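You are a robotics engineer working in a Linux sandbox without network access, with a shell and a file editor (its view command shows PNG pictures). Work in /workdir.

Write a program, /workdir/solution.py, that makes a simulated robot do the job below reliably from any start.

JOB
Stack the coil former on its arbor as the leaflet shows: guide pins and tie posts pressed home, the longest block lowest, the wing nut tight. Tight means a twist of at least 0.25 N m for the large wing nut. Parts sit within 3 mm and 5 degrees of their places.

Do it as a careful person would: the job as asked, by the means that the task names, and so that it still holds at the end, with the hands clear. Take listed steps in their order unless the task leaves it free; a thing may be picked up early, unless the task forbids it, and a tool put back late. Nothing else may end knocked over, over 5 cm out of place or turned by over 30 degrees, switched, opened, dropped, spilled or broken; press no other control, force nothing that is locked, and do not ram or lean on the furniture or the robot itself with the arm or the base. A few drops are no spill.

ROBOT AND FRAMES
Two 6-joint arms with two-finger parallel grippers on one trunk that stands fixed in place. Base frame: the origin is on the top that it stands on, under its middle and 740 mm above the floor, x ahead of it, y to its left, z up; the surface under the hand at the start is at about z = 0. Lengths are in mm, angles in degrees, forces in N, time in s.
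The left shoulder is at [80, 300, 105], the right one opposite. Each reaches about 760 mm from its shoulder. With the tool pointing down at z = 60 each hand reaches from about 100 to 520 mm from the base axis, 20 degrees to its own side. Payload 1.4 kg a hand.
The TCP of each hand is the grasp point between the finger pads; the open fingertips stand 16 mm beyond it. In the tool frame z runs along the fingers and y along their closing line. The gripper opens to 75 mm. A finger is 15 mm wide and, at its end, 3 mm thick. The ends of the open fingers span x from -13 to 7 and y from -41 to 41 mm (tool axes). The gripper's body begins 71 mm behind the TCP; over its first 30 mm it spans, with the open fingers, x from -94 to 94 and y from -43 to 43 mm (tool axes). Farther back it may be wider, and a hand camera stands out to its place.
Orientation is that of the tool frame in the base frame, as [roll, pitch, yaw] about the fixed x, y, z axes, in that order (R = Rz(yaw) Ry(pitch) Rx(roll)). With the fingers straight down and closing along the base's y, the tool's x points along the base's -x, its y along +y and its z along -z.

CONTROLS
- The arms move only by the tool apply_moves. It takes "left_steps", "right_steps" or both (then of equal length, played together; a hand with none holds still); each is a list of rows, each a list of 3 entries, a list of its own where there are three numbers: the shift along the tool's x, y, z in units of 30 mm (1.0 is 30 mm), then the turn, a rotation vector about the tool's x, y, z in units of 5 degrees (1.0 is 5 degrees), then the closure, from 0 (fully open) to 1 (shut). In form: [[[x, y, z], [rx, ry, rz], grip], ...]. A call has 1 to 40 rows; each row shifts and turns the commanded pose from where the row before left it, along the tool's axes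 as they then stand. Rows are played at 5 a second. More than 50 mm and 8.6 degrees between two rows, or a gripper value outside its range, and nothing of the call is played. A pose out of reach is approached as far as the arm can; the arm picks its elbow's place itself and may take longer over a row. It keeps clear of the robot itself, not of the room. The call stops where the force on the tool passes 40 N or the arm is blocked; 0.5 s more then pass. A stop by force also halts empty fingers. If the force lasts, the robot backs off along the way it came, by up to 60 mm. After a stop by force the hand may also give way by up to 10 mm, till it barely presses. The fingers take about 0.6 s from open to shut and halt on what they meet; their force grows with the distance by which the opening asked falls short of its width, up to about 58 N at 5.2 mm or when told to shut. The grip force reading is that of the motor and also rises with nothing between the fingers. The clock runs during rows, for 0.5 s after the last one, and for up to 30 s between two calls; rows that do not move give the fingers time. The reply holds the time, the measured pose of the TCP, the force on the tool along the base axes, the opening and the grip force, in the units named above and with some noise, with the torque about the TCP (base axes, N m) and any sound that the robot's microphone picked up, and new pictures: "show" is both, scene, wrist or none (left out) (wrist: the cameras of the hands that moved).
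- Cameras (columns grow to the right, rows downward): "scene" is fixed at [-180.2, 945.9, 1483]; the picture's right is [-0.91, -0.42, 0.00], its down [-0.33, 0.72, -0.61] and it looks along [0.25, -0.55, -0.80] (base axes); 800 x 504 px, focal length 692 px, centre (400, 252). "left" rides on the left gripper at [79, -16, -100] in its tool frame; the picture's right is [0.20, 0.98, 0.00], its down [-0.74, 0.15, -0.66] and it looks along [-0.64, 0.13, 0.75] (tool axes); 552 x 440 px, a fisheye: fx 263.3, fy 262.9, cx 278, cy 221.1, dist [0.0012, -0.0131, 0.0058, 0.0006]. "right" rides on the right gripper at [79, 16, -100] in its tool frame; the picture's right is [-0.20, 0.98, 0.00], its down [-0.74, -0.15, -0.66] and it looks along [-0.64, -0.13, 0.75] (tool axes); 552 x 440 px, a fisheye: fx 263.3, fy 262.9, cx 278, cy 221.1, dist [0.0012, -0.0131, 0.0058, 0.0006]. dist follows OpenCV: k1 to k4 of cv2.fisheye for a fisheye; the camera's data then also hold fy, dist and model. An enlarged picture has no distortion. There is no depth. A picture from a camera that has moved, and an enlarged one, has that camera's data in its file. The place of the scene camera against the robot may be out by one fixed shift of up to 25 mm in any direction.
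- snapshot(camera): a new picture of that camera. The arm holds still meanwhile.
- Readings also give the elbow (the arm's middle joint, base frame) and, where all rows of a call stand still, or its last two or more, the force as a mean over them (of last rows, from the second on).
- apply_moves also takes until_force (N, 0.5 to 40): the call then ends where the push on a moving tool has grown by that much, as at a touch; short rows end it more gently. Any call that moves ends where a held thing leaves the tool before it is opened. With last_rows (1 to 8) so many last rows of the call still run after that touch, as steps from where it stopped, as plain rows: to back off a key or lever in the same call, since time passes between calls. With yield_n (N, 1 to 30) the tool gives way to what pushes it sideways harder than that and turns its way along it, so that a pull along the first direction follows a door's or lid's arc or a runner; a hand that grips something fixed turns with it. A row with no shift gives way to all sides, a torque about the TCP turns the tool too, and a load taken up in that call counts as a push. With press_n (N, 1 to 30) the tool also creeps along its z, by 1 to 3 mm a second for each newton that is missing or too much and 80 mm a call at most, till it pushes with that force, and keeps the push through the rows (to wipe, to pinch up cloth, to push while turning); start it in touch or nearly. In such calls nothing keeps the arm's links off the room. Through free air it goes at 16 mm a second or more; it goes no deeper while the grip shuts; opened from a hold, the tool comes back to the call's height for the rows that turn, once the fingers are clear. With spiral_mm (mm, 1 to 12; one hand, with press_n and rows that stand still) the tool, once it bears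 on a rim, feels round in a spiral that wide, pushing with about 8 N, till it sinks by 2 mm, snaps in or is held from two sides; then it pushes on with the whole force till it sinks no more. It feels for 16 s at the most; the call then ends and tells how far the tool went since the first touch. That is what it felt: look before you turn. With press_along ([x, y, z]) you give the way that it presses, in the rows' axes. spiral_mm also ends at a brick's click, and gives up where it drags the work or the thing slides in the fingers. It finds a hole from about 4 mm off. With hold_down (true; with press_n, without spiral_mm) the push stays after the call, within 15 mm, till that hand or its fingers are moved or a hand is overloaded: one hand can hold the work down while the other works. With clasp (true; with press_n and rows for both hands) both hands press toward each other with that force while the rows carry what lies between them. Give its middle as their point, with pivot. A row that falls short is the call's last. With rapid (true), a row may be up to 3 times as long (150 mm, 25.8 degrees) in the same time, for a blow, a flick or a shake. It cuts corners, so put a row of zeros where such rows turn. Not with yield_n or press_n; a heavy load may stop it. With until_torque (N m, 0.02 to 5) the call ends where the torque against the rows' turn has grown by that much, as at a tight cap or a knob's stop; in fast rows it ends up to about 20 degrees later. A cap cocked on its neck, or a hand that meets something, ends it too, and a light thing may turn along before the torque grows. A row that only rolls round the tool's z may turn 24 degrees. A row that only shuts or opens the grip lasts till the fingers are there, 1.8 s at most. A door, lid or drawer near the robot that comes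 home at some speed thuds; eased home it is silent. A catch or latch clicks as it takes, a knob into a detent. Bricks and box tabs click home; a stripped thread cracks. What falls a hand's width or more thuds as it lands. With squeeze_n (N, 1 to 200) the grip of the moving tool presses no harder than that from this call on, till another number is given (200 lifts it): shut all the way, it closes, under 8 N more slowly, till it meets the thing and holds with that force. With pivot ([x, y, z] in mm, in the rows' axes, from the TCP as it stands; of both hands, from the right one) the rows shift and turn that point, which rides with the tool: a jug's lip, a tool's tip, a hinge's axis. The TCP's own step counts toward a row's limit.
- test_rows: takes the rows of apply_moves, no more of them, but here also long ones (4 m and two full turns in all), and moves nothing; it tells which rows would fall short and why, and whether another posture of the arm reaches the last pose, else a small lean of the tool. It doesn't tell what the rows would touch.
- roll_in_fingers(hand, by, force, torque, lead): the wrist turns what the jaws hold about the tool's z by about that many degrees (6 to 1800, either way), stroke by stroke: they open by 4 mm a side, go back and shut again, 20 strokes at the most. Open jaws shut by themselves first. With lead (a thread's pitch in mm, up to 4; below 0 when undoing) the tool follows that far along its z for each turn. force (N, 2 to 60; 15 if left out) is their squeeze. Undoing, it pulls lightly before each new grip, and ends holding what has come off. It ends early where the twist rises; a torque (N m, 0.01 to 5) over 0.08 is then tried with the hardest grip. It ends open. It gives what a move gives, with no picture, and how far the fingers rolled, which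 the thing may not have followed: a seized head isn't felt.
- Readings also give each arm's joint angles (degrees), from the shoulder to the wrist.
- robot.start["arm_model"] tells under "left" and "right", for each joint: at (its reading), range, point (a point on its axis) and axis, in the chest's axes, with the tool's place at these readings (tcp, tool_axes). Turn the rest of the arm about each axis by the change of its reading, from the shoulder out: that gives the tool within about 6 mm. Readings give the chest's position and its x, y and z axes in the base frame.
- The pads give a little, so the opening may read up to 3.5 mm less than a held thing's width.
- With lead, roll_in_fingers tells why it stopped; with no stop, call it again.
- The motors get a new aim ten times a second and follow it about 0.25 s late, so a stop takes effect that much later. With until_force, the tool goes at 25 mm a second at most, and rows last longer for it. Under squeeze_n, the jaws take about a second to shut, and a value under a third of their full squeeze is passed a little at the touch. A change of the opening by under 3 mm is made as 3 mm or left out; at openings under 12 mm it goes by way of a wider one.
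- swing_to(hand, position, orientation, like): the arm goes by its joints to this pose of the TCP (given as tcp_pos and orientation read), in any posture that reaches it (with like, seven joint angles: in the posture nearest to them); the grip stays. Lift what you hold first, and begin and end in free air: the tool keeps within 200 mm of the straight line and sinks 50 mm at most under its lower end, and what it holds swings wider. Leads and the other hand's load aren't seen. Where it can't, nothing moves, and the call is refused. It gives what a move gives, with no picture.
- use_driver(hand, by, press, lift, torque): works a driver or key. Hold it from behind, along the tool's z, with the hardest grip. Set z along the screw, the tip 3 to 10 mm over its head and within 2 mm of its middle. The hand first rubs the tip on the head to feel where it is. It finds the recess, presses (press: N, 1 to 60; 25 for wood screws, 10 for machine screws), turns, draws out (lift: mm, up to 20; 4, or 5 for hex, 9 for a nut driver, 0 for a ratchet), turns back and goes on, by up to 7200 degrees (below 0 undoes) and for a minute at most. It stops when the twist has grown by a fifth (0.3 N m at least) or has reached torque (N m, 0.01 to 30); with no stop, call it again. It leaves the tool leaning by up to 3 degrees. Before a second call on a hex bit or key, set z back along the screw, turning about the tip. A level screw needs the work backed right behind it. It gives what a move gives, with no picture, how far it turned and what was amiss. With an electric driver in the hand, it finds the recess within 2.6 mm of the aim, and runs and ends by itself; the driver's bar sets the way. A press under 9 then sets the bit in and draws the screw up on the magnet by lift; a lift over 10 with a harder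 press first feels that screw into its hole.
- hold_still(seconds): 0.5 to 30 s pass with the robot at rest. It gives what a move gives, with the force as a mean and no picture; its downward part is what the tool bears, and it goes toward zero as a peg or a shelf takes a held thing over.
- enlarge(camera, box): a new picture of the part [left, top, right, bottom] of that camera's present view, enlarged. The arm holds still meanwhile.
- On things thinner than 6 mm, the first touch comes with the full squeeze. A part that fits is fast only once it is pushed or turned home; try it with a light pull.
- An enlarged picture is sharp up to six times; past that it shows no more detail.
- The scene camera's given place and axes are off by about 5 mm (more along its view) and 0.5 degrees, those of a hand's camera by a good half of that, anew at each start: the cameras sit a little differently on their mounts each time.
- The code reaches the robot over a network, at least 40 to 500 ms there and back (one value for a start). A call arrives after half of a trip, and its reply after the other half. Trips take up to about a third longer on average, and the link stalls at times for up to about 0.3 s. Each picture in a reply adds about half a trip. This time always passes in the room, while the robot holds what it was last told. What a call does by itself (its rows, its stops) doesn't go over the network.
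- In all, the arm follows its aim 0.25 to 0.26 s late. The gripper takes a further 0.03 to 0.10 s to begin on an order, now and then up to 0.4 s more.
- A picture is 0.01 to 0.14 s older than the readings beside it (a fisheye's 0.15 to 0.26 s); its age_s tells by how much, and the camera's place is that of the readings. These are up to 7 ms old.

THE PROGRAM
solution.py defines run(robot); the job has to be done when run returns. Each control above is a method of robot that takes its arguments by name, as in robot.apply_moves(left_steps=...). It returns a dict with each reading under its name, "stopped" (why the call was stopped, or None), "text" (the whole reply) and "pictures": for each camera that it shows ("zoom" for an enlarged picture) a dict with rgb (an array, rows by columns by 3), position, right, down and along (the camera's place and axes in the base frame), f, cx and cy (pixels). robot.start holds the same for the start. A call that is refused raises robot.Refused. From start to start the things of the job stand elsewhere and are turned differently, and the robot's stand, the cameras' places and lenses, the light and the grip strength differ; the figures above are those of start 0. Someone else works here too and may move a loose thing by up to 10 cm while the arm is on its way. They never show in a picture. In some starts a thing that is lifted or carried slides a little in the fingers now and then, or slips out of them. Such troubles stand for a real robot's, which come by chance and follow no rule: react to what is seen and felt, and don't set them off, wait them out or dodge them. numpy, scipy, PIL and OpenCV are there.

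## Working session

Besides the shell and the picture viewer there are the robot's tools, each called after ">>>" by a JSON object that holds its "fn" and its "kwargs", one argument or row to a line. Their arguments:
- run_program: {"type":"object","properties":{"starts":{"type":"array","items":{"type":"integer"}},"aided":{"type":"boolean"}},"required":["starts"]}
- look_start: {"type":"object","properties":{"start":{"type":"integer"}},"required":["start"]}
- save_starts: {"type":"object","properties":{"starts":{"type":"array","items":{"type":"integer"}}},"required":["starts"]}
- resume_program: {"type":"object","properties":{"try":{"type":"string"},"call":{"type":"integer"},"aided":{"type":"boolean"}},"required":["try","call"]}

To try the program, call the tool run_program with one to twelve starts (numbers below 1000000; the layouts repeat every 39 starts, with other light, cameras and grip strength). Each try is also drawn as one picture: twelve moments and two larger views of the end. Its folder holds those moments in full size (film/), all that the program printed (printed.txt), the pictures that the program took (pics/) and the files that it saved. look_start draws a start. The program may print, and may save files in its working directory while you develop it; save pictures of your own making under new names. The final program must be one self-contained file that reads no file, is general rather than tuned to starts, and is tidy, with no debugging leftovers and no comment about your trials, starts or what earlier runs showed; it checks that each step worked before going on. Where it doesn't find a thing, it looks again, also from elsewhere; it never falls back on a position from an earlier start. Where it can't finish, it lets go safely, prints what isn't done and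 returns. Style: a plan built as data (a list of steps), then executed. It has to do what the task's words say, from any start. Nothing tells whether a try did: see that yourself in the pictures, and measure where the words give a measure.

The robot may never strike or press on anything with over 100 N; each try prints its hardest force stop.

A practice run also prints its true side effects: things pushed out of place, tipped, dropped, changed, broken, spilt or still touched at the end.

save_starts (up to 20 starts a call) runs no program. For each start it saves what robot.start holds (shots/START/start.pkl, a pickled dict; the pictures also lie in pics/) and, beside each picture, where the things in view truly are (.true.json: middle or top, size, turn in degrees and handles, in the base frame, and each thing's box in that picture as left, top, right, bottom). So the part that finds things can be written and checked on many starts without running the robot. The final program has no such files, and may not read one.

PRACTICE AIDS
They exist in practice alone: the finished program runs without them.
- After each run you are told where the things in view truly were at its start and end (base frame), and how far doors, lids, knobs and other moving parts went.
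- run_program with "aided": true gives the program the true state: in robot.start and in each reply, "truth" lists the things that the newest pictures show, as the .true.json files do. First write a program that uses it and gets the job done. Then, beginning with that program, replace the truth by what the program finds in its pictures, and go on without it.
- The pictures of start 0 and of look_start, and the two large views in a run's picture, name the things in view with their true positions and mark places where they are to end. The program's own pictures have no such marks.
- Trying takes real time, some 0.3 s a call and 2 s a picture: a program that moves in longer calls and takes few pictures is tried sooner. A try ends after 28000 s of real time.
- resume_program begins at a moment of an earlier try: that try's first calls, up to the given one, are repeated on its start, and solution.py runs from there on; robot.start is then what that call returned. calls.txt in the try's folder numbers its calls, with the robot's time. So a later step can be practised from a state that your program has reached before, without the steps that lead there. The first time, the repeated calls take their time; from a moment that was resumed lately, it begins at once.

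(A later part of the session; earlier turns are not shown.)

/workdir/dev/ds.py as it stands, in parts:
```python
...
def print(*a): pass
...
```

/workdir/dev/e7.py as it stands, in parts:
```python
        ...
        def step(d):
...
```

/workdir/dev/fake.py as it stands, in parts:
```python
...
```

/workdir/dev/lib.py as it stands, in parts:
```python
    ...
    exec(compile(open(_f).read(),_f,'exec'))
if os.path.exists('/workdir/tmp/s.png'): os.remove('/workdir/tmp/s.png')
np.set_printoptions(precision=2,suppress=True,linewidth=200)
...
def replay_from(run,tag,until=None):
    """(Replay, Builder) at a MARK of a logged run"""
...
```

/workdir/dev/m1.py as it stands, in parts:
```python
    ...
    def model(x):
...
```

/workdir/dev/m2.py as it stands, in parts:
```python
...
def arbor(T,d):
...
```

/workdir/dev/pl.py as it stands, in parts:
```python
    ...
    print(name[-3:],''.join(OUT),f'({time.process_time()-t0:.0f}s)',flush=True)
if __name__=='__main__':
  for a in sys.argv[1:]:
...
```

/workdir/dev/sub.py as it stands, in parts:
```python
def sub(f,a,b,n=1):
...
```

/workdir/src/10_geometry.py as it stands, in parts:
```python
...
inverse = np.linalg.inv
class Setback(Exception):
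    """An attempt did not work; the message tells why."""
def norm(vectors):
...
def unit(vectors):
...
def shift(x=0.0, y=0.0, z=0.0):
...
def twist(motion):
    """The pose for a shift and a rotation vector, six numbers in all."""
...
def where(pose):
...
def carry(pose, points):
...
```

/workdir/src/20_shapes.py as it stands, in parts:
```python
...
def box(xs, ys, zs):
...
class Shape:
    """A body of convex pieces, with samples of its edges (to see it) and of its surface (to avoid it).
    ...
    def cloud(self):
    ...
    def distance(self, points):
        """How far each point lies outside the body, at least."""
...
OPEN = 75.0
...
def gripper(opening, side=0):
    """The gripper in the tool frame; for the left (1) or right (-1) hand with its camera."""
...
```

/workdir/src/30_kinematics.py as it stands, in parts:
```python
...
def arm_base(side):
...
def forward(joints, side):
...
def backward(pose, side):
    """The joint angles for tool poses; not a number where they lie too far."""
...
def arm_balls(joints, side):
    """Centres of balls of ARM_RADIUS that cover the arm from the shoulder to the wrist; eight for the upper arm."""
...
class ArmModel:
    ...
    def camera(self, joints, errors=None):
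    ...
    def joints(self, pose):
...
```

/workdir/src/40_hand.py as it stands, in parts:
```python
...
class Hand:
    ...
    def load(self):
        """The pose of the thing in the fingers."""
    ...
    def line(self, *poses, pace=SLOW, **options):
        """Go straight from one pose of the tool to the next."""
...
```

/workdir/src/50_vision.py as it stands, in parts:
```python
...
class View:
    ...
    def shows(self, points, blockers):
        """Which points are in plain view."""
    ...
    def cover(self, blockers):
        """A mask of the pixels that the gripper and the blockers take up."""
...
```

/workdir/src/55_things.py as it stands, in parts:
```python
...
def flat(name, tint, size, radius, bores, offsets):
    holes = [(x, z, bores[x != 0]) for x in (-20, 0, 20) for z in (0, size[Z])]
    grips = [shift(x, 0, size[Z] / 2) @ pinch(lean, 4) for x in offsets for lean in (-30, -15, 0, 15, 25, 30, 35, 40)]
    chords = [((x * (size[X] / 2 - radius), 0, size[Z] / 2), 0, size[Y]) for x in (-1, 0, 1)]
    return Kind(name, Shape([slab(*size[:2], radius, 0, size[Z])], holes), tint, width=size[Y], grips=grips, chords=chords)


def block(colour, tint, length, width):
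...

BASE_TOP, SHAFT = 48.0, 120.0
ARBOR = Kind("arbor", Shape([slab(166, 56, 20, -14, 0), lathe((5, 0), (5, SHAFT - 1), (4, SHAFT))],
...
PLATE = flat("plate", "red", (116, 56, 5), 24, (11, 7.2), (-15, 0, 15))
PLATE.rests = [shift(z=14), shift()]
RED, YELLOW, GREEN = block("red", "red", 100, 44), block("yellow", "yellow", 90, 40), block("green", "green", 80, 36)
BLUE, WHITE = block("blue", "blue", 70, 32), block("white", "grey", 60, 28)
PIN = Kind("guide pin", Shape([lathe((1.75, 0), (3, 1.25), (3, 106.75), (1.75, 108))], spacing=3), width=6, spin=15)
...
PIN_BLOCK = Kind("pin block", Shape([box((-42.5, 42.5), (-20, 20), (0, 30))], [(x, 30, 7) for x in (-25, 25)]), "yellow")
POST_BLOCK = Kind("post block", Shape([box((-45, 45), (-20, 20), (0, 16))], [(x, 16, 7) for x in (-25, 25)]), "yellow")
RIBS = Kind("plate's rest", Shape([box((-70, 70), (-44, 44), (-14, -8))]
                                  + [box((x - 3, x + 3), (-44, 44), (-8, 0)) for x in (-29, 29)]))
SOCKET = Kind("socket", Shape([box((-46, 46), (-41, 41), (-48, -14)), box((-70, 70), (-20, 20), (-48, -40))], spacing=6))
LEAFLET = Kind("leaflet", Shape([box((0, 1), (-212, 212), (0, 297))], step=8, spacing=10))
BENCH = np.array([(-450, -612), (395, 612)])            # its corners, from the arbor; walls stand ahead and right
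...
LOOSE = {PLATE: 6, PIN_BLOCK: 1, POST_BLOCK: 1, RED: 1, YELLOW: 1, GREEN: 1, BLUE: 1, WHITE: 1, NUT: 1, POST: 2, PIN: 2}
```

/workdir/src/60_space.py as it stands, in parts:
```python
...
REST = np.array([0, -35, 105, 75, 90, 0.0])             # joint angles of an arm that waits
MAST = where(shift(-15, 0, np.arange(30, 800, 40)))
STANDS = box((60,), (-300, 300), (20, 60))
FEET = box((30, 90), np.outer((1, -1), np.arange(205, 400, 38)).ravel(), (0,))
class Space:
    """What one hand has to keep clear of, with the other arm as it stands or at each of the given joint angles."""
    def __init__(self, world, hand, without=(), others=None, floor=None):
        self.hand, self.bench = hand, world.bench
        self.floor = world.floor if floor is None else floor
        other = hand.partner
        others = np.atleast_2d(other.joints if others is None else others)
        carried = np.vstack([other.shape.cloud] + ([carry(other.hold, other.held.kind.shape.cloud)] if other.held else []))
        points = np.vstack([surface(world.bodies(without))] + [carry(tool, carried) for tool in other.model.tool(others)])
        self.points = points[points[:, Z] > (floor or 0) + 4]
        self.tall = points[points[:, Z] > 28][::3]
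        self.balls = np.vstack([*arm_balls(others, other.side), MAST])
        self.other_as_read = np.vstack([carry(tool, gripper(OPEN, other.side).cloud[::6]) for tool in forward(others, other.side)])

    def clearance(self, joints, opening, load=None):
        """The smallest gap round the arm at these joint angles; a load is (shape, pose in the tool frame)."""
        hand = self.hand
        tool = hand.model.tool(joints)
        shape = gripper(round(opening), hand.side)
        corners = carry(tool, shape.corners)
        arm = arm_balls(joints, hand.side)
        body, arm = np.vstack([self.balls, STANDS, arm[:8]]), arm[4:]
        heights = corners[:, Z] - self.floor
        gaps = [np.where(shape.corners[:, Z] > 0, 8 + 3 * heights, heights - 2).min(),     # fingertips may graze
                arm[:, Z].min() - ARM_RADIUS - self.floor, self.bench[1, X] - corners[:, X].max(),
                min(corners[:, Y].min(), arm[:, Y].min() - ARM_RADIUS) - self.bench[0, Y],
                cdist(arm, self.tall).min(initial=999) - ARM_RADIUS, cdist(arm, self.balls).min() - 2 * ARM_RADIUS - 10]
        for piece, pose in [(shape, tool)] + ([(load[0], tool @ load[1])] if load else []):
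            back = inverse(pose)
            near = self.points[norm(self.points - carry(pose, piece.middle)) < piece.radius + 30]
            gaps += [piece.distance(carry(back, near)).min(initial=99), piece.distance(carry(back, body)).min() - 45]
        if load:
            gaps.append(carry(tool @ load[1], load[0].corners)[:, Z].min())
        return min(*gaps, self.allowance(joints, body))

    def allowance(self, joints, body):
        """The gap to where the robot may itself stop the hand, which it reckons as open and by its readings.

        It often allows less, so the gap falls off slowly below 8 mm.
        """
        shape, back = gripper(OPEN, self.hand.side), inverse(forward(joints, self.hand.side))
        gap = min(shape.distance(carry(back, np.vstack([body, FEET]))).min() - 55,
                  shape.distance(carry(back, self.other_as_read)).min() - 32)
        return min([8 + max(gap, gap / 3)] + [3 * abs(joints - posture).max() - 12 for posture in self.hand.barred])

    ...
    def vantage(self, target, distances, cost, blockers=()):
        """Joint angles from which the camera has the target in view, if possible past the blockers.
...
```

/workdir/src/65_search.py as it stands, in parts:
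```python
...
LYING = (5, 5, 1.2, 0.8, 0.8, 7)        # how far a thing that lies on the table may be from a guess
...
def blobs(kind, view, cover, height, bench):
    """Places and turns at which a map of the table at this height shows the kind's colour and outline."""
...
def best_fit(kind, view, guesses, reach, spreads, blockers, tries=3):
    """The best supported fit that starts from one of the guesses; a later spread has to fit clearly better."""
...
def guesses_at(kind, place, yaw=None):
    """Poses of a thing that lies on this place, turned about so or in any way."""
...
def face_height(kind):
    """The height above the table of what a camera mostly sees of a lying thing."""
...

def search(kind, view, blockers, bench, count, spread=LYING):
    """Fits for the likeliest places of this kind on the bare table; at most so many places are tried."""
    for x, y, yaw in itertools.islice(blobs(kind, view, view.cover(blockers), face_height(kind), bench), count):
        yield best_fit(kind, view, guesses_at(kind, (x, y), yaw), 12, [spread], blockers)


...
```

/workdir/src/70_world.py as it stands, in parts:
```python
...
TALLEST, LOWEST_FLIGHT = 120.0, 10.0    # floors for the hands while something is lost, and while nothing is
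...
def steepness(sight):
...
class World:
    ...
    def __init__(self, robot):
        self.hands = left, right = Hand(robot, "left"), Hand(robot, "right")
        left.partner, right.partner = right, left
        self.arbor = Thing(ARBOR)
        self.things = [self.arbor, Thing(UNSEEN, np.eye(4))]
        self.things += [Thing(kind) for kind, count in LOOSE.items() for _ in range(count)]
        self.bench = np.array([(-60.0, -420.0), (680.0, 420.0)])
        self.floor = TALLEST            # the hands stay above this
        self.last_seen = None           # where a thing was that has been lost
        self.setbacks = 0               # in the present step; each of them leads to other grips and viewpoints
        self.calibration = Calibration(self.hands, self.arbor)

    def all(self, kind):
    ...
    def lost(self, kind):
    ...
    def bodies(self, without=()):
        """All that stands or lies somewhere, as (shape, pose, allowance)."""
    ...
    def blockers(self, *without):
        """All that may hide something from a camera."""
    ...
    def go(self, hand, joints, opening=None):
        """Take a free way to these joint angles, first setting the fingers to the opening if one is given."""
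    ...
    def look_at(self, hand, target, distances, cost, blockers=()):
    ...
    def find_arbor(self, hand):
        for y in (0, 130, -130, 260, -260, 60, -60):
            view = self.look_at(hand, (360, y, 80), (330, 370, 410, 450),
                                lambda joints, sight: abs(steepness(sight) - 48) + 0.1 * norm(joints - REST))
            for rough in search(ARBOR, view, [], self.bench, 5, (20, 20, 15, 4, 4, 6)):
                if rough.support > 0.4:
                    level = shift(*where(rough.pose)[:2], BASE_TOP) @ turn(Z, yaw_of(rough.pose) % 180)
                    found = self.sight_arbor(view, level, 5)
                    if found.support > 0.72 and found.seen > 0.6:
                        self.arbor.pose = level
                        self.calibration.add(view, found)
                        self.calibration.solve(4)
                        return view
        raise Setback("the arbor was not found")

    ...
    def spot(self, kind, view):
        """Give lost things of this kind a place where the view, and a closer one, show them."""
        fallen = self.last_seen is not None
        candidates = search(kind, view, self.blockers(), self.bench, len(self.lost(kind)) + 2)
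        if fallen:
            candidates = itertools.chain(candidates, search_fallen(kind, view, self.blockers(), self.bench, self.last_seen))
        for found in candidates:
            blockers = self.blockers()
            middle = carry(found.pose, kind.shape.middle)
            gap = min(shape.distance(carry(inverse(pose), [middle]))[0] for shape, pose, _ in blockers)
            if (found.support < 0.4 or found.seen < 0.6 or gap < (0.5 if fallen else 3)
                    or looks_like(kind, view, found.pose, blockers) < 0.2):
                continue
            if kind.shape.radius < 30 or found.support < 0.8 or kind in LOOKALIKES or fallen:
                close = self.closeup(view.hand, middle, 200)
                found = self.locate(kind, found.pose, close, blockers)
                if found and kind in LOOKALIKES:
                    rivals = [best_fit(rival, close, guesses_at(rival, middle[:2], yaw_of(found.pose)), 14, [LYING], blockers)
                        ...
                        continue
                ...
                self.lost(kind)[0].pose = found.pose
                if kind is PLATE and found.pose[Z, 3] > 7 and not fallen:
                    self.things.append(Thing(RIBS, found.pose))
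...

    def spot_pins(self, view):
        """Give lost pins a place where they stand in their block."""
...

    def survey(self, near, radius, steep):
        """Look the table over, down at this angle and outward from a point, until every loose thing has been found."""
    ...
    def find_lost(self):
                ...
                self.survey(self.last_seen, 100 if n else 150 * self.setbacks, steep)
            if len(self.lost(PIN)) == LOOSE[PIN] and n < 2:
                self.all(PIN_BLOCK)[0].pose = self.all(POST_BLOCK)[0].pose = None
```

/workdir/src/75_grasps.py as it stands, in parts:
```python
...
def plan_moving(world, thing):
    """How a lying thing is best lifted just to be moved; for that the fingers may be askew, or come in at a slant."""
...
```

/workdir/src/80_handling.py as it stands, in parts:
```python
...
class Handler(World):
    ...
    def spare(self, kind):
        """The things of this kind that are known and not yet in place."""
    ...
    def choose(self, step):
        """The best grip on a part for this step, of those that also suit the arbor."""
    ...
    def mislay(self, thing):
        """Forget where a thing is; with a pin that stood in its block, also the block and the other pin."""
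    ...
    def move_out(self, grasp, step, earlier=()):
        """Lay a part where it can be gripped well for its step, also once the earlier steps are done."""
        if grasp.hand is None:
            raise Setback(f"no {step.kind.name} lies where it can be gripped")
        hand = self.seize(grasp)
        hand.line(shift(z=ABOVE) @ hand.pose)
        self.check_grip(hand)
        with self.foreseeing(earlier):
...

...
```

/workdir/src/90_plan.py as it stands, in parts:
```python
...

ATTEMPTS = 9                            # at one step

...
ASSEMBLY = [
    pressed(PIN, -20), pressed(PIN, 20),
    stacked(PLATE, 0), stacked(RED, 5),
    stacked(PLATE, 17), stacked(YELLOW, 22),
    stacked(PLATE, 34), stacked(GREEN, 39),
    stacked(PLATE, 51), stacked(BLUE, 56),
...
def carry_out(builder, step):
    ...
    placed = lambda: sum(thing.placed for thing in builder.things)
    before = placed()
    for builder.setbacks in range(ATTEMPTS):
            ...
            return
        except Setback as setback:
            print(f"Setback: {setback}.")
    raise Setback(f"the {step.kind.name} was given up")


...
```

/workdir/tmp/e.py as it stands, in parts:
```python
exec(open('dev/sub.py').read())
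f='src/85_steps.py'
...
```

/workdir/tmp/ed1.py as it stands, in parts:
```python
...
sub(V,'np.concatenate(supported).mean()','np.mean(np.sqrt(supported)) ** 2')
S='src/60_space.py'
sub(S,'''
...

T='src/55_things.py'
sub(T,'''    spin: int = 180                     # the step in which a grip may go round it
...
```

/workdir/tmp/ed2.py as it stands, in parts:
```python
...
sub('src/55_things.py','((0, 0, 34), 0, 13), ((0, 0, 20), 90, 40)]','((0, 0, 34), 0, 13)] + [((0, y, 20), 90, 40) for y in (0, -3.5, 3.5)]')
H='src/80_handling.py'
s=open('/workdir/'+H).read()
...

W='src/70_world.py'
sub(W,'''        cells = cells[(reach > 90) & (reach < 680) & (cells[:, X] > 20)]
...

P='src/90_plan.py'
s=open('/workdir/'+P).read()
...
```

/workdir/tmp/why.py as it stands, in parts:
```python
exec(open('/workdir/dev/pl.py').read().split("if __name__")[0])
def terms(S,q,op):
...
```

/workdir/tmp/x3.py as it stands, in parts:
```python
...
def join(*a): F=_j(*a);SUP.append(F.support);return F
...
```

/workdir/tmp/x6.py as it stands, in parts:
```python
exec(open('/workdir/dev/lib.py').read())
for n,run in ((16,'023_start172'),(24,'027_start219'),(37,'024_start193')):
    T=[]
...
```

```bash
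cd /workdir && export OMP_NUM_THREADS=1 && cat dev/oor.py; cat > tmp/x9.py <<'EOF'
exec(open('/workdir/dev/lib.py').read())
# all calls: end command pose distances to feet/own arm/mast, and outcome
R=[]
for run in sorted(os.path.basename(d) for d in glob.glob('/workdir/runs/02[123457]_*')):
    if not os.path.exists(f'/workdir/runs/{run}/log.pkl'): continue
    L=pickle.load(open(f'/workdir/runs/{run}/log.pkl','rb'));aim={}
    for n,(nm,k,r) in enumerate(L):
        if isinstance(r,str) or nm not in('apply_moves','swing_to'): continue
        name=k.get('hand') or ('left' if 'left_steps' in k else 'right');side=1 if name=='left' else -1
        if nm=='swing_to':
            T=shift(*k['position']);T[:3,:3]=Rotation.from_euler('xyz',k['orientation'],degrees=True).as_matrix();aim[name]=T;continue
        if name not in aim: continue
        T=aim[name]
        for s,w,g in k[name+'_steps']: T=T@twist(np.r_[np.array(s)*30,np.array(w)*5])
        aim[name]=T;q=backward(T,side)
        if np.isnan(q).any(): continue
        b=inverse(T);g=gripper(OPEN,side)
        d=(g.distance(carry(b,FEET)).min(),g.distance(carry(b,np.vstack([STANDS,arm_balls(q,side)[:8]]))).min(),g.distance(carry(b,MAST)).min())
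        bad='out of reach' in r['text'] or (r['stopped'] and 'torque' not in r['stopped'])
        if min(d)<52 or bad: R.append((run,n,np.round(d),bad and ((r['stopped'] or '')[:60]+'|'+''.join(re.findall(r'.{0,30}out of reach.{0,90}',r['text'])))))
for x in R:
    if x[3] and min(x[2])<70: print(*x)
ok=np.array([x[2] for x in R if not x[3]])
for i in range(3): print(np.sort(ok[:,i])[:25])
EOF
python3 tmp/x9.py
```

```text
exec(open('/workdir/dev/lib.py').read())
for run in sys.argv[1:]:
    L=pickle.load(open(f'/workdir/runs/{run}/log.pkl','rb'))
    for n,(nm,a,r) in enumerate(L):
        if isinstance(r,str) or nm!='apply_moves': continue
        for l in r['text'].split('\n'):
            if 'out of reach' in l:
                h=l.split()[0];print(run[-3:],n,h[0],len(a[h+'_steps']),l[l.index('row'):][:130],np.delete(r[h+'_joint angles'],2).round(),np.round(r[h+'_tcp_pos']))
023_start168 247 [ 36.  54. 108.] |left hand out of reach, approached as far as the arm can: row 9 (row 9: the arm would meet the robot's body; sho
023_start173 440 [ 65.  97. 140.] |left hand out of reach, approached as far as the arm can: row 7 (row 7: the arm would meet the other arm; short 
023_start173 471 [33. 79. 95.] |left hand out of reach, approached as far as the arm can: row 1 (row 1: the arm would meet the robot's body; sho
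024_start185 141 [ 58.  35. 246.] |left hand out of reach, approached as far as the arm can: row 18 (row 18: the arm would meet the robot's body; s
024_start185 144 [ 58.  35. 246.] |left hand out of reach, approached as far as the arm can: row 1 (row 1: the arm would meet the robot's body; sho
024_start185 147 [ 58.  35. 246.] |left hand out of reach, approached as far as the arm can: row 1 (row 1: the arm would meet the robot's body; sho
024_start185 150 [ 58.  35. 246.] |left hand out of reach, approached as far as the arm can: row 1 (row 1: the arm would meet the robot's body; sho
024_start185 238 [ 56.  37. 252.] |left hand out of reach, approached as far as the arm can: row 13 (row 13: the arm would meet the robot's body; s
024_start185 241 [ 38.  30. 258.] |left hand out of reach, approached as far as the arm can: row 1 (row 1: the arm would meet the robot's body; sho
024_start185 244 [ 55.  34. 251.] |left hand out of reach, approached as far as the arm can: row 1 (row 1: the arm would meet the robot's body; sho
024_start185 247 [ 55.  31. 249.] |left hand out of reach, approached as far as the arm can: row 1 (row 1: the arm would meet the robot's body; sho
024_start185 352 [ 56.  37. 252.] |left hand out of reach, approached as far as the arm can: row 13 (row 13: the arm would meet the robot's body; s
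024_start185 355 [ 48.  32. 253.] |left hand out of reach, approached as far as the arm can: row 1 (row 1: the arm would meet the robot's body; sho
024_start185 451 [ 59.  33. 251.] |left hand out of reach, approached as far as the arm can: row 24 (row 24: the arm would meet the robot's body; s
024_start185 454 [ 69.  33. 248.] |left hand out of reach, approached as far as the arm can: row 2 (row 2: the arm would meet the robot's body; sho
024_start185 457 [ 69.  33. 248.] |left hand out of reach, approached as far as the arm can: row 2 (row 2: the arm would meet the robot's body; sho
024_start185 460 [ 59.  33. 251.] |left hand out of reach, approached as far as the arm can: row 2 (row 2: the arm would meet the robot's body; sho
024_start185 463 [ 66.  35. 245.] |left hand out of reach, approached as far as the arm can: row 3 (row 3: the arm would meet the robot's body; sho
024_start185 466 [ 60.  26. 238.] |left hand out of reach, approached as far as the arm can: row 1 (row 1: the arm would meet the robot's body; sho
024_start185 471 [ 44.  25. 232.] |left hand out of reach, approached as far as the arm can: row 4 (row 4: the arm would meet the robot's body; sho
024_start185 474 [ 39.  24. 241.] |left hand out of reach, approached as far as the arm can: row 1 (row 1: the arm would meet the robot's body; sho
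024_start185 477 [ 33.  23. 254.] |left hand out of reach, approached as far as the arm can: row 1 (row 1: the arm would meet the robot's body; sho
024_start192 656 [46. 50. 83.] |left hand out of reach, approached as far as the arm can: row 28 (row 28: the arm would meet the robot's body; s
024_start192 661 [31. 60. 91.] |left hand out of reach, approached as far as the arm can: row 1 (row 1: the arm would meet the robot's body; sho
024_start192 671 [30. 60. 91.] |left hand out of reach, approached as far as the arm can: row 1 (row 1: the arm would meet the robot's body; sho
024_start192 675 [30. 61. 90.] |left hand out of reach, approached as far as the arm can: row 1 (row 1: the arm would meet the robot's body; sho
024_start192 679 [30. 61. 90.] |left hand out of reach, approached as far as the arm can: row 1 (row 1: the arm would meet the robot's body; sho
024_start193 419 [20. 54. 81.] |right hand out of reach, approached as far as the arm can: row 2 (row 2: the arm would meet the robot's body; sho
024_start193 423 [19. 54. 80.] |right hand out of reach, approached as far as the arm can: row 2 (row 2: the arm would meet the robot's body; sho
024_start193 428 [19. 53. 80.] |right hand out of reach, approached as far as the arm can: row 2 (row 2: the arm would meet the robot's body; sho
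024_start193 432 [17. 54. 79.] |right hand out of reach, approached as far as the arm can: row 3 (row 3: the arm would meet the robot's body; sho
024_start193 437 [26. 56. 85.] |right hand out of reach, approached as far as the arm can: row 3 (row 3: the arm would meet the robot's body; sho
024_start193 442 [25. 55. 83.] |right hand out of reach, approached as far as the arm can: row 3 (row 3: the arm would meet the robot's body; sho
024_start193 447 [17. 53. 79.] |right hand out of reach, approached as far as the arm can: row 3 (row 3: the arm would meet the robot's body; sho
024_start193 452 [19. 53. 80.] |right hand out of reach, approached as far as the arm can: row 2 (row 2: the arm would meet the robot's body; sho
024_start193 455 [39. 58. 79.] |right hand out of reach, approached as far as the arm can: row 2 (row 2: the arm would meet the robot's body; sho
024_start194 686 [ 59. 103. 153.] |left hand out of reach, approached as far as the arm can: row 16 (row 16: the arm would meet the other arm; shor
024_start194 689 [ 59. 103. 153.] |left hand out of reach, approached as far as the arm can: row 1 (row 1: the arm would meet the other arm; short 
024_start194 692 [ 59. 103. 153.] |left hand out of reach, approached as far as the arm can: row 1 (row 1: the arm would meet the other arm; short 
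024_start194 695 [ 63. 108. 140.] |left hand out of reach, approached as far as the arm can: row 1 (row 1: the arm would meet the other arm; short 
024_start194 698 [ 67. 112. 144.] |left hand out of reach, approached as far as the arm can: row 1 (row 1: the arm would meet the other arm; short 
024_start194 701 [ 63. 108. 140.] |left hand out of reach, approached as far as the arm can: row 1 (row 1: the arm would meet the other arm; short 
024_start194 704 [ 67. 112. 144.] |left hand out of reach, approached as far as the arm can: row 1 (row 1: the arm would meet the other arm; short 
024_start194 710 [ 63. 108. 140.] |left hand out of reach, approached as far as the arm can: row 1 (row 1: the arm would meet the other arm; short 
027_start208 252 [ 69.  78. 132.] |left hand out of reach, approached as far as the arm can: row 22 (row 22: the arm would meet the other arm; shor
027_start219 135 [ 57. 126. 106.] |right hand out of reach, approached as far as the arm can: row 23 (row 23: the arm would meet the other arm; shor
027_start219 139 [54. 96. 95.] |right hand out of reach, approached as far as the arm can: row 9 (row 9: the arm would meet the other arm; short 
027_start219 145 [ 59. 121.  52.] |right hand out of reach, approached as far as the arm can: row 1 (row 1: the arm would meet the other arm; short 
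[17. 17. 17. 30. 30. 33. 33. 33. 34. 35. 35. 36. 36. 36. 36. 36. 37. 37. 37. 37. 38. 38. 38. 38. 38.]
[24. 25. 26. 28. 33. 35. 37. 37. 39. 40. 40. 41. 41. 41. 41. 41. 42. 42. 42. 42. 44. 44. 44. 44. 45.]
[46. 50. 50. 50. 50. 51. 51. 52. 68. 68. 74. 74. 74. 74. 76. 76. 76. 76. 76. 77. 77. 77. 77. 77. 78.]
```

```bash
cd /workdir && export OMP_NUM_THREADS=1 && cat > tmp/x8.py <<'EOF'
exec(open('/workdir/dev/lib.py').read())
from scipy.optimize import differential_evolution
O=pickle.load(open('runs/028_start193/probe.pkl','rb'))
for mode in ('open','actual'):
    P=[];y=[];own=[]
    for op,T,r in O:
        g=gripper(OPEN if mode=='open' else op,-1);c=g.cloud;c=c[np.linspace(0,len(c)-1,700).astype(int)]
        P.append(carry(T,np.vstack([c,g.corners])));y.append('short' in r)
        own.append(min(g.distance(carry(inverse(A),arm_balls(backward(A,-1),-1)[:8])).min() for A in (T,shift(z=50)@T)))
    P=np.array(P,np.float32);y=np.array(y);own=np.array(own)
    def bd(lo,hi): return norm(np.maximum(np.maximum(np.float32(lo)-P,P-np.float32(hi)),0)).min(1)
    def parts(v):
        return np.array([bd([20,-395,-50],[v[0],v[1],v[2]])-v[3],bd([20,-395,-50],[v[4],v[5],v[6]])-20,np.hypot(P[...,0],P[...,1]).min(1)-v[7],own-v[8],P[...,0].min(1)-v[9]])
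    def loss(v):
        d=parts(v).min(0);return np.log1p(np.exp(np.where(y,d,-d)/2)).clip(max=4).sum()
    s=differential_evolution(loss,[(60,130),(-260,-180),(-10,40),(0,40),(70,140),(-290,-220),(30,150),(30,110),(10,60),(-100,30)],maxiter=45,popsize=7,seed=1,polish=False)
    D=parts(s.x);d=D.min(0);print(mode,s.x.round(),s.fun,((d<0)!=y).sum(),np.bincount(D.argmin(0)[y]),d[(d<0)!=y].round())
EOF
time python3 tmp/x8.py
```

```text
open [  71. -199.   40.   20.   99. -281.   68.   42.   29.  -76.] 57.53203603025155 20 [90 13  6 44] [  1.   3.   4.  -4. -18.  -0.   6. -20.  -0.   5.  -4.   0.  -6.  -2.  -7.  -9. -20.   6. -20.   0.]
actual [  69. -203.   40.   24.   84. -227.   56.   42.   28.  -78.] 43.85488092790809 15 [78 29  8 37  1] [  1. -18. -20.  -1.   3. -24.   6.  -3.   1.   1.   2.  13.  -3.  25.  -3.]
real	2m19.802s
user	1m43.698s
sys	0m35.736s
```

```bash
cd /workdir && export OMP_NUM_THREADS=1 && cat dev/sub.py && cat > tmp/ed.py <<'EOF'
exec(open('dev/sub.py').read())
sub('55_things.py','''PLATE.rests = [shift(z=14), shift()]
''','')
sub('55_things.py','BASE_TOP, SHAFT = 48.0, 120.0','BASE_TOP, SHAFT, RIB_TOP = 48.0, 120.0, 14.0')
sub('55_things.py','(-44, 44), (-14, -8))]','(-44, 44), (-RIB_TOP, -8))]')
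sub('65_search.py','''def search(kind, view, blockers, bench, count, spread=LYING):
    """Fits for the likeliest places of this kind on the bare table; at most so many places are tried."""
    for x, y, yaw in itertools.islice(blobs(kind, view, view.cover(blockers), face_height(kind), bench), count):
        yield best_fit(kind, view, guesses_at(kind, (x, y), yaw), 12, [spread], blockers)
''','''def search(kind, view, blockers, bench, count, level=0.0, spread=LYING):
    """Fits for the likeliest places of this kind at a level above the table; at most so many places are tried."""
    for x, y, yaw in itertools.islice(blobs(kind, view, view.cover(blockers), level + face_height(kind), bench), count):
        yield best_fit(kind, view, guesses_at(kind, (x, y, level), yaw), 12, [spread], blockers)
''')
sub('70_world.py','self.bench, 5, (20, 20, 15, 4, 4, 6))','self.bench, 5, spread=(20, 20, 15, 4, 4, 6))')
sub('70_world.py','''        candidates = search(kind, view, self.blockers(), self.bench, len(self.lost(kind)) + 2)
''','''        on_tray = kind is PLATE and not fallen
        candidates = search(kind, view, self.blockers(), self.bench, len(self.lost(kind)) + 2, RIB_TOP * on_tray)
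''')
sub('70_world.py','if kind is PLATE and found.pose[Z, 3] > 7 and not fallen:','if on_tray:')
block('70_world.py','    def survey(self','            if len(self.lost(PIN)) == LOOSE','''    def tall_bodies(self):
        return [body for body in self.bodies() if carry(body[1], body[0].corners)[:, Z].max() > 32]

    def places_near(self, point, radius):
        """A grid of the places on the table round a point that are free and within reach."""
        cells = box(*(np.arange(low + 30, high - 20, 40) for low, high in self.bench.T), (10,))
        reach = cdist(cells, [arm_base(1), arm_base(-1)]).min(1)
        room = np.min([shape.distance(carry(inverse(pose), cells + (0, 0, up)))
                       for shape, pose, _ in self.tall_bodies() for up in (0, 30)], 0)
        near = norm((cells - point)[:, :2]) < radius
        return cells[near & (reach > 90) & (reach < 680) & (cells[:, X] > 20) & (room > 5)]

    def survey(self, cells, near, steep):
        """Look these places over, down at this angle and outward from a point, till every loose thing is found."""
        tall, unseen = self.tall_bodies(), np.ones(len(cells), bool)
        while unseen.any() and any(self.lost(kind) for kind in LOOSE):
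            crowd = (cdist(cells, cells[unseen]) < 170).sum(1)
            best = np.argmax(np.where(unseen, np.sqrt(crowd) - norm((cells - near)[:, :2]) / 90, -np.inf))
            hand = self.hands[int(cells[best, Y] < 0)]
            unseen &= norm(cells - cells[best]) > 50
            try:
                self.floor = TALLEST
                self.go(hand.partner, REST)
                view = self.look_at(hand, cells[best], (260, 300, 340, 380, 420), lambda joints, sight: (
                    abs(steepness(sight) - steep) + 0.1 * norm(joints - hand.joints)), tall)
            except Setback:
                continue
            finally:
                self.floor = LOWEST_FLIGHT
            for kind in LOOSE:
                if kind is PIN and not self.lost(PIN_BLOCK):
                    self.spot_pins(view)
                if self.lost(kind) and (kind is not PIN or self.last_seen is not None):
                    self.spot(kind, view)
            ring = cells[:, None] + [(40, 0, 0), (-40, 0, 0), (0, 40, 0), (0, -40, 0)]
            clear = view.shows(ring.reshape(-1, 3), []).reshape(-1, 4).all(1)
            unseen &= ~(clear & view.shows(cells, tall) & (unit(view.eye - cells)[:, Z] > 0.65))

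    def find_lost(self):
        """Search round where something was last seen, farther with each setback, or else the whole table."""
        near = where(self.arbor.pose) if self.last_seen is None else self.last_seen
        for n, steep in enumerate(np.roll((62, 50, 72), -(self.setbacks // 2))):
            radius = np.inf if self.last_seen is None else 100 if n else 150 * self.setbacks
            self.survey(self.places_near(near, radius), near, steep)
            self.survey(carry(self.arbor.pose, NOOKS), near, steep)
''')
sub('55_things.py','''LEAFLET = Kind''','''NOOKS = box((0,), (-46, 46), (3 - BASE_TOP,))          # places close under the socket, which few views show
LEAFLET = Kind''')
sub('70_world.py','''        self.calibration = Cal''','''        self.daring = 0.0               # by so much nearer than usual the hands may come to the robot in this step
        self.calibration = Cal''')
sub('60_space.py','self.hand, self.bench = hand, world.bench','self.hand, self.bench, self.daring = hand, world.bench, world.daring')
sub('60_space.py','.min() - 55,','.min() - 55 + self.daring,')
sub('80_handling.py','''        if grasp.hand is None:
            raise Setback(f"no {step''','''        if grasp.hand is None:
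            for thing in self.spare(step.kind)[:1]:
                self.mislay(thing)
                self.daring += 6
            raise Setback(f"no {step''')
sub('90_plan.py','ATTEMPTS = 9   ','ATTEMPTS = 12  ')
sub('90_plan.py','before = placed()','before, builder.daring = placed(), 0.0')
sub('90_plan.py','''        except Setback as setback:
            print(f"Setback''','''        except (Setback, ValueError, cv2.error) as setback:
            print(f"Setback''')
EOF
python3 tmp/ed.py; grep -n "rests" src/*.py | cut -c1-170
```

```text
def sub(f,a,b,n=1):
    f='/workdir/'+f;s=open(f).read();assert a in s,(f,a);open(f,'w').write(s.replace(a,b) if n==0 else s.replace(a,b,n))
def block(f,a,b,new):
    f='/workdir/'+f;s=open(f).read();i=s.index(a);j=s.index(b,i) if b else len(s);open(f,'w').write(s[:i]+new+s[j:])
src/55_things.py:18:    rests: list = field(default_factory=lambda: [np.eye(4)])    # how it lies on the table, over the origin
src/55_things.py:84:                            [(x, 0, 6.15) for x in (-70, -20, 20, 70)], step=4, spacing=4), rests=[shift(z=BASE_TOP)])
src/55_things.py:86:PLATE.rests = [shift(z=14), shift()]
src/55_things.py:91:PIN.rests = [resting(PIN.shape, turn(Y, 90))]
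src/55_things.py:99:POST.rests = [resting(POST.shape, turn(Y, 90))]
src/55_things.py:107:NUT.rests = [resting(NUT.shape, turn(Y, tilt) @ turn(Z, spin)) for tilt, spin in ((103, 90), (91, 67), (91, 113), (0, 0))]
src/65_search.py:28:            corners = carry(turn(Z, yaw) @ kind.rests[0], hull.points)[:, :2] / cell + half
src/65_search.py:78:    return [shift(*place) @ turn(Z, each) @ rest for rest in kind.rests for each in yaws]
src/65_search.py:83:    top = carry(kind.rests[0], kind.shape.hulls[0].points)[:, Z].max()
src/65_search.py:84:    return top if kind.rests[0][Z, Z] > 0.9 else top / 2
src/75_grasps.py:107:    rests = np.vstack([rest @ (turn(Z, (0, 180)) if kind is NUT else spins(kind)) for rest in kind.rests])
src/75_grasps.py:108:    tilt = resting(kind.shape, rests[most_upright(rests @ inverse(hand.hold))])Traceback (most recent call last):
  File "/workdir/tmp/ed.py", line 2, in <module>
    sub('55_things.py','''PLATE.rests = [shift(z=14), shift()]
    ~~~^^^^^^^^^^^^^^^^^^^^^^^^^^^^^^^^^^^^^^^^^^^^^^^^^^^^^^^
    ''','')
    ^^^^^^^
  File "<string>", line 2, in sub
FileNotFoundError: [Errno 2] No such file or directory: '/workdir/55_things.py'
```

```bash
cd /workdir && export OMP_NUM_THREADS=1 && sed -i "s#f='/workdir/'+f#f='/workdir/'+('' if '/' in f else 'src/')+f#" dev/sub.py && python3 tmp/ed.py && cat > tmp/x7.py <<'EOF'
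exec(open('/workdir/dev/pl.py').read().split("if __name")[0])
W=replay_from('023_start172',0)[1]
for h in W.hands: h.joints=REST.astype(float)
W.floor=TALLEST
for c in carry(W.arbor.pose,NOOKS):
    hand=W.hands[int(c[Y]<0)]
    for steep in (62,50,72):
        q=Space(W,hand).vantage(c,(260,300,340,380,420),lambda joints,sight:abs(steepness(sight)-steep)+0.1*norm(joints-hand.joints),W.tall_bodies())
        print(c.round(),q.round(),where(hand.model.camera(q)).round())
W=replay_from('024_start193',0)[1]
for h in W.hands: h.joints=REST.astype(float)
t=W.all(BLUE)[0]
for W.setbacks in range(6):
    W.daring=6*W.setbacks
    for g in (W.choose(ASSEMBLY[9]),plan_moving(W,t)):
        if g.hand is None: print(W.daring,None);continue
        T=forward(g.hand.model.joints(t.pose@g.grip),g.hand.side);P=carry(T,gripper(round(g.opening),g.hand.side).cloud)
        print(W.daring,round(g.rating),g.hand.name,g.opening,where(T).round(),'actual-model gap',(norm(np.maximum(np.maximum([20,-395,-50]-P,P-[69,-203,40]),0)).min()-24).round())
EOF
python3 tmp/x7.py
```

```text
[446. -42.   3.] [ 41.  21.  61.  76. 101. -68.] [ 401. -177.  312.]
[446. -42.   3.] [  21.    5.   88.   69.   72. -109.] [ 447. -262.  262.]
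[446. -42.   3.] [ 5. 13. 87. 59. 59. 92.] [ 429. -139.  328.]
[354. -40.   3.] [23. -0. 91. 75. 71. 39.] [ 219. -124.  303.]
[354. -40.   3.] [43. -3. 91. 73. 90. -3.] [ 189. -175.  268.]
[354. -40.   3.] [11. -2. 90. 82. 61. 62.] [ 262. -132.  360.]
0 None
0 None
6 None
6 None
12 None
12 -11 right 50.0 [  42. -154.   18.] actual-model gap -11.0
18 1 right 50 [  60. -157.   18.] actual-model gap -14.0
18 -1 right 50.0 [  47. -156.   18.] actual-model gap -15.0
24 12 right 50 [  59. -156.   18.] actual-model gap -18.0
24 8 right 50.0 [  47. -156.   16.] actual-model gap -15.0
30 20 right 50 [  60. -156.   18.] actual-model gap -16.0
30 16 right 50.0 [  64. -155.   19.] actual-model gap -14.0
```

```bash
cd /workdir && export OMP_NUM_THREADS=1 && cat > tmp/x8.py <<'EOF'
exec(open('/workdir/dev/lib.py').read())
from scipy.optimize import least_squares
from scipy.spatial import cKDTree
O=pickle.load(open('runs/028_start193/probe.pkl','rb'))
tent=Shape([np.vstack([box((30,90),(-395,-205),(0,10)),box((27,93),(-333,-267),(60,))])],spacing=3).cloud
tr=cKDTree(tent)
for op,T,r in O:
    m=re.search(r'fall short: row 2 .*short by ([\d.]+) mm and ([\d.]+)',r)
    if not m: continue
    B=shift(z=float(m[1]))@T;out=[]
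    for o in (op,OPEN):
        g=gripper(o,-1);P=carry(B,g.cloud);d,i=tr.query(P);k=d.argmin();out+=[round(d[k]),g.cloud[k].round().astype(int),P[k].round().astype(int)]
    own=g.distance(carry(inverse(B),arm_balls(backward(B,-1),-1)[:8])).min();mast=g.distance(carry(inverse(B),MAST)).min()
    if own>36 and mast>55: print(op,m[1],m[2],*out[:4],'own',round(own),'mast',round(mast))
ok=[(op,round(tr.query(carry(T,gripper(op,-1).cloud))[0].min())) for op,T,r in O if 'short' not in r]
print(sorted(ok,key=lambda x:x[1])[:30])
EOF
time python3 tmp/x8.py
```

```text
75 37.0 0.0 33 [  7 -40  16] [  66 -214   60] 33 own 61 mast 85
75 42.0 0.0 45 [ -4 -40  16] [  62 -197   61] 45 own 55 mast 101
75 31.0 0.0 38 [ 7 40 16] [ 100 -176   32] 38 own 37 mast 76
75 26.0 0.0 22 [  7 -40  16] [  94 -196   30] 22 own 49 mast 116
75 25.0 0.0 34 [  9 -44 -13] [ 106 -205   49] 34 own 48 mast 70
75 51.0 0.0 70 [ 7 40 16] [ 101 -157   60] 70 own 36 mast 81
75 50.0 0.0 38 [ 7 40 16] [  59 -212   65] 38 own 43 mast 125
75 20.0 0.0 13 [104   1 -86] [  23 -233   47] 13 own 46 mast 111
75 44.0 0.0 38 [ 7 40 16] [  53 -215   66] 38 own 42 mast 124
75 6.0 0.0 30 [  80  -24 -106] [   3 -278   78] 30 own 45 mast 73
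75 8.0 0.0 48 [-53  53 -46] [ 108 -194   58] 48 own 71 mast 98
75 42.0 0.0 48 [ -4 -40  16] [  74 -191   61] 48 own 70 mast 68
75 19.0 0.0 37 [-16 -42   2] [  85 -172   27] 37 own 61 mast 91
75 4.0 0.0 32 [  7 -40  16] [  61 -174   15] 32 own 67 mast 83
75 26.0 0.0 29 [ 72  31 -86] [ 119 -261   72] 29 own 37 mast 108
75 47.0 0.0 43 [ -4 -40  16] [  88 -200   61] 43 own 63 mast 105
75 41.0 0.0 49 [ 7 40 16] [  72 -188   59] 49 own 39 mast 68
20 48.0 0.0 45 [ -4 -13  16] [  79 -190   55] 30 own 50 mast 87
20 19.0 0.0 35 [-4 10 16] [  98 -182   34] 12 own 44 mast 55
20 51.0 0.0 27 [  7 -13  16] [ 103 -241   71] 27 own 49 mast 117
20 27.0 0.0 38 [-32  18 -21] [ 108 -202   51] 16 own 37 mast 77
20 42.0 0.0 46 [ 7 10 16] [  87 -191   57] 30 own 56 mast 69
20 30.0 0.0 45 [  7 -13  16] [  74 -178   45] 36 own 37 mast 79
20 33.0 0.0 41 [  7 -13  16] [  55 -176   40] 23 own 37 mast 124
20 11.0 0.0 39 [ 72  31 -86] [ 122 -244   75] 28 own 36 mast 84
20 23.0 0.0 26 [104   1 -86] [  51 -210   48] 26 own 51 mast 100
20 10.0 0.0 71 [  9  20 -23] [ 125 -160   52] 45 own 66 mast 60
20 27.0 0.0 40 [  7 -13  16] [  72 -184   44] 33 own 42 mast 69
[(75, 9), (75, 14), (75, 15), (20, 15), (75, 17), (75, 17), (75, 18), (75, 19), (20, 20), (75, 23), (75, 23), (20, 23), (20, 23), (75, 24), (75, 24), (20, 26), (75, 28), (75, 30), (75, 30), (20, 31), (20, 31), (75, 32), (75, 32), (75, 34), (20, 34), (20, 34), (20, 34), (75, 35), (75, 35), (20, 35)]
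real	0m1.844s
user	0m1.672s
sys	0m0.103s
```

```bash
cd /workdir && export OMP_NUM_THREADS=1 && cat > tmp/x8.py <<'EOF'
exec(open('/workdir/dev/lib.py').read())
O=pickle.load(open('runs/028_start193/probe.pkl','rb'))
im=np.full((620,1300,3),255,np.uint8)
for op,T,r in O:
    g=gripper(OPEN,-1)
    own=min(g.distance(carry(inverse(B),arm_balls(backward(B,-1),-1)[:8])).min() for B in (T,shift(z=50)@T));mast=g.distance(carry(inverse(T),MAST)).min()
    c=(0,160,0) if 'short' not in r else (0,0,255)
    P=carry(T,gripper(op,-1).corners)
    f=lambda p:(int((p[0]-10)*3+(650 if op==20 else 0)),int((p[1]+280)*3))
    if own<36 or mast<55: continue
    a,b=carry(T,[(0,-op/2,16),(0,op/2,16)])
    cv2.line(im,f(a),f(b),c,1,cv2.LINE_AA);cv2.circle(im,f((a+b)/2),4,c,-1)
    cv2.putText(im,'%d'%backward(T,-1)[0],f((a+b)/2+[2,0,0]),0,.4,c,1)
cv2.imwrite('tmp/s.png',im)
EOF
time python3 tmp/x8.py
```

```text
real	0m0.801s
user	0m0.723s
sys	0m0.050s
```

View /workdir/tmp/s.png

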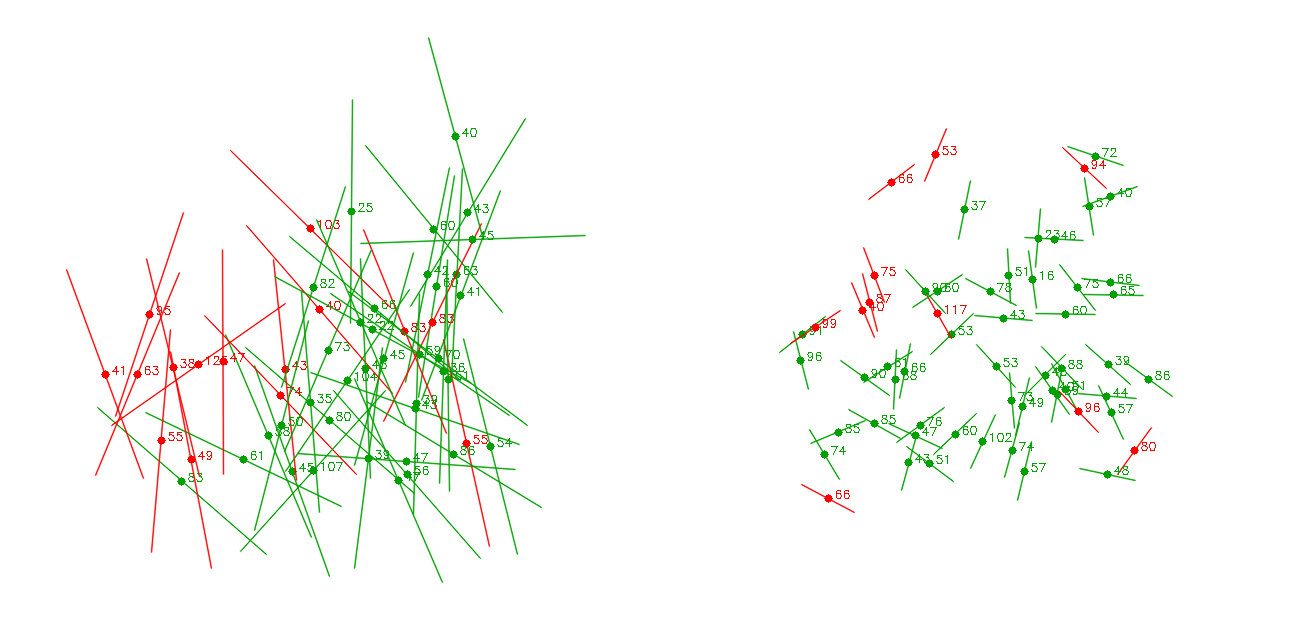

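```bash
cd /workdir && export OMP_NUM_THREADS=1 && cat > tmp/x9.py <<'EOF'
exec(open('/workdir/dev/lib.py').read())
for run in ('023_start168','023_start173','024_start185','024_start192','024_start193'):
    L=pickle.load(open(f'/workdir/runs/{run}/log.pkl','rb'));aim={}
    for n,(nm,k,r) in enumerate(L):
        if isinstance(r,str) or nm not in('apply_moves','swing_to'): continue
        name=k.get('hand') or ('left' if 'left_steps' in k else 'right');side=1 if name=='left' else -1
        if nm=='swing_to':
            T=shift(*k['position']);T[:3,:3]=Rotation.from_euler('xyz',k['orientation'],degrees=True).as_matrix();aim[name]=T;continue
        if name not in aim: continue
        T=aim[name];Ts=[T]
        for s,w,g in k[name+'_steps']: T=T@twist(np.r_[np.array(s)*30,np.array(w)*5]);Ts.append(T)
        aim[name]=T
        m=re.search(r"\(row (\d+): the arm would meet the robot's body; short by ([\d.]+)",r['text'])
        if m and int(m[1])>1:
            out=[]
            for T in Ts[int(m[1])-1:int(m[1])+1]:
                q=backward(T,side);b=inverse(T)
                for op in (round(r[name+'_grip_width']),75):
                    g=gripper(op,side);out.append(np.round([g.distance(carry(b,FEET)).min(),g.distance(carry(b,np.vstack([STANDS,arm_balls(q,side)[:8]]))).min()]))
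            print(run,n,m[1],m[2],r[name+'_grip_width'],*out)
EOF
python3 tmp/x9.py
```

```text
023_start168 247 9 4.0 35.8 [47. 59.] [47. 59.] [39. 56.] [39. 56.]
024_start185 141 18 7.0 75.0 [67. 50.] [67. 50.] [59. 40.] [59. 40.]
024_start185 238 13 17.0 74.9 [75. 43.] [75. 43.] [63. 39.] [63. 39.]
024_start185 352 13 17.0 74.9 [74. 43.] [74. 43.] [62. 39.] [62. 39.]
024_start185 451 24 6.0 75.0 [62. 44.] [62. 44.] [58. 37.] [58. 37.]
024_start185 454 2 3.0 75.0 [62. 44.] [62. 44.] [62. 40.] [62. 40.]
024_start185 457 2 4.0 75.0 [61. 43.] [61. 43.] [63. 39.] [63. 39.]
024_start185 460 2 5.0 75.0 [60. 42.] [60. 42.] [59. 36.] [59. 36.]
024_start185 463 3 3.0 75.0 [65. 41.] [65. 41.] [67. 37.] [67. 37.]
024_start185 471 4 7.0 75.0 [48. 24.] [48. 24.] [45. 25.] [45. 25.]
024_start192 656 28 5.0 30.7 [56. 73.] [56. 52.] [51. 71.] [50. 50.]
024_start193 419 2 4.0 50.0 [36. 72.] [36. 61.] [34. 71.] [32. 59.]
024_start193 423 2 3.0 50.0 [35. 73.] [35. 61.] [33. 71.] [32. 59.]
024_start193 428 2 6.0 50.0 [40. 74.] [40. 62.] [35. 72.] [35. 60.]
024_start193 432 3 9.0 50.0 [34. 73.] [34. 61.] [29. 69.] [26. 57.]
024_start193 437 3 10.0 50.0 [40. 76.] [40. 64.] [34. 72.] [34. 60.]
024_start193 442 3 8.0 50.0 [40. 75.] [40. 63.] [33. 71.] [32. 59.]
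024_start193 447 3 10.0 50.0 [33. 72.] [33. 60.] [28. 68.] [25. 56.]
024_start193 452 2 7.0 50.0 [40. 74.] [40. 62.] [35. 71.] [35. 59.]
024_start193 455 2 4.0 50.0 [42. 72.] [42. 60.] [40. 70.] [40. 58.]
```

```bash
cd /workdir && export OMP_NUM_THREADS=1 && cat > tmp/ed.py <<'EOF'
exec(open('dev/sub.py').read())
sub('60_space.py','self.allowance(joints, body))','self.allowance(joints, shape, body))')
block('60_space.py','    def allowance','        return min([8 +','''    def allowance(self, joints, shape, body):
        """The gap to where the robot, going by its readings, may itself stop a gripper of this shape.

        It often allows less, so the gap falls off slowly below 8 mm.
        """
        back = inverse(forward(joints, self.hand.side))
        gap = min(shape.distance(carry(back, np.vstack([body, FEET]))).min() - 55 + self.daring,
                  gripper(OPEN, self.hand.side).distance(carry(back, self.other_as_read)).min() - 32)
''')
sub('55_things.py','''size[Y]) for x in (-1, 0, 1)]
''','''size[Y]) for x in (-1, 0, 1)]
    if size[X] < OPEN:
        chords.append(((0, 0, size[Z] / 2), 90, size[X]))
''')
EOF
python3 tmp/ed.py; sed -i "s/'actual-model gap',.*/'feet',gripper(round(g.opening),g.hand.side).distance(carry(inverse(T),FEET)).min().round(),g.width)/" tmp/x7.py; python3 tmp/x7.py | tail -12
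```

```text
0 None
0 None
6 None
6 -8 right 42.0 [  64. -153.   18.] feet 31.0 32
12 4 right 50 [  59. -156.   18.] feet 26.0 32
12 4 right 42.0 [  64. -155.   19.] feet 31.0 32
18 13 right 50 [  59. -156.   18.] feet 26.0 32
18 12 right 42.0 [  84. -155.   17.] feet 27.0 32
24 20 right 50 [  59. -156.   18.] feet 26.0 32
24 16 right 42.0 [  53. -158.   16.] feet 23.0 32
30 28 right 50 [  60. -156.   18.] feet 28.0 32
30 26 right 50.0 [  64. -155.   19.] feet 27.0 32
```

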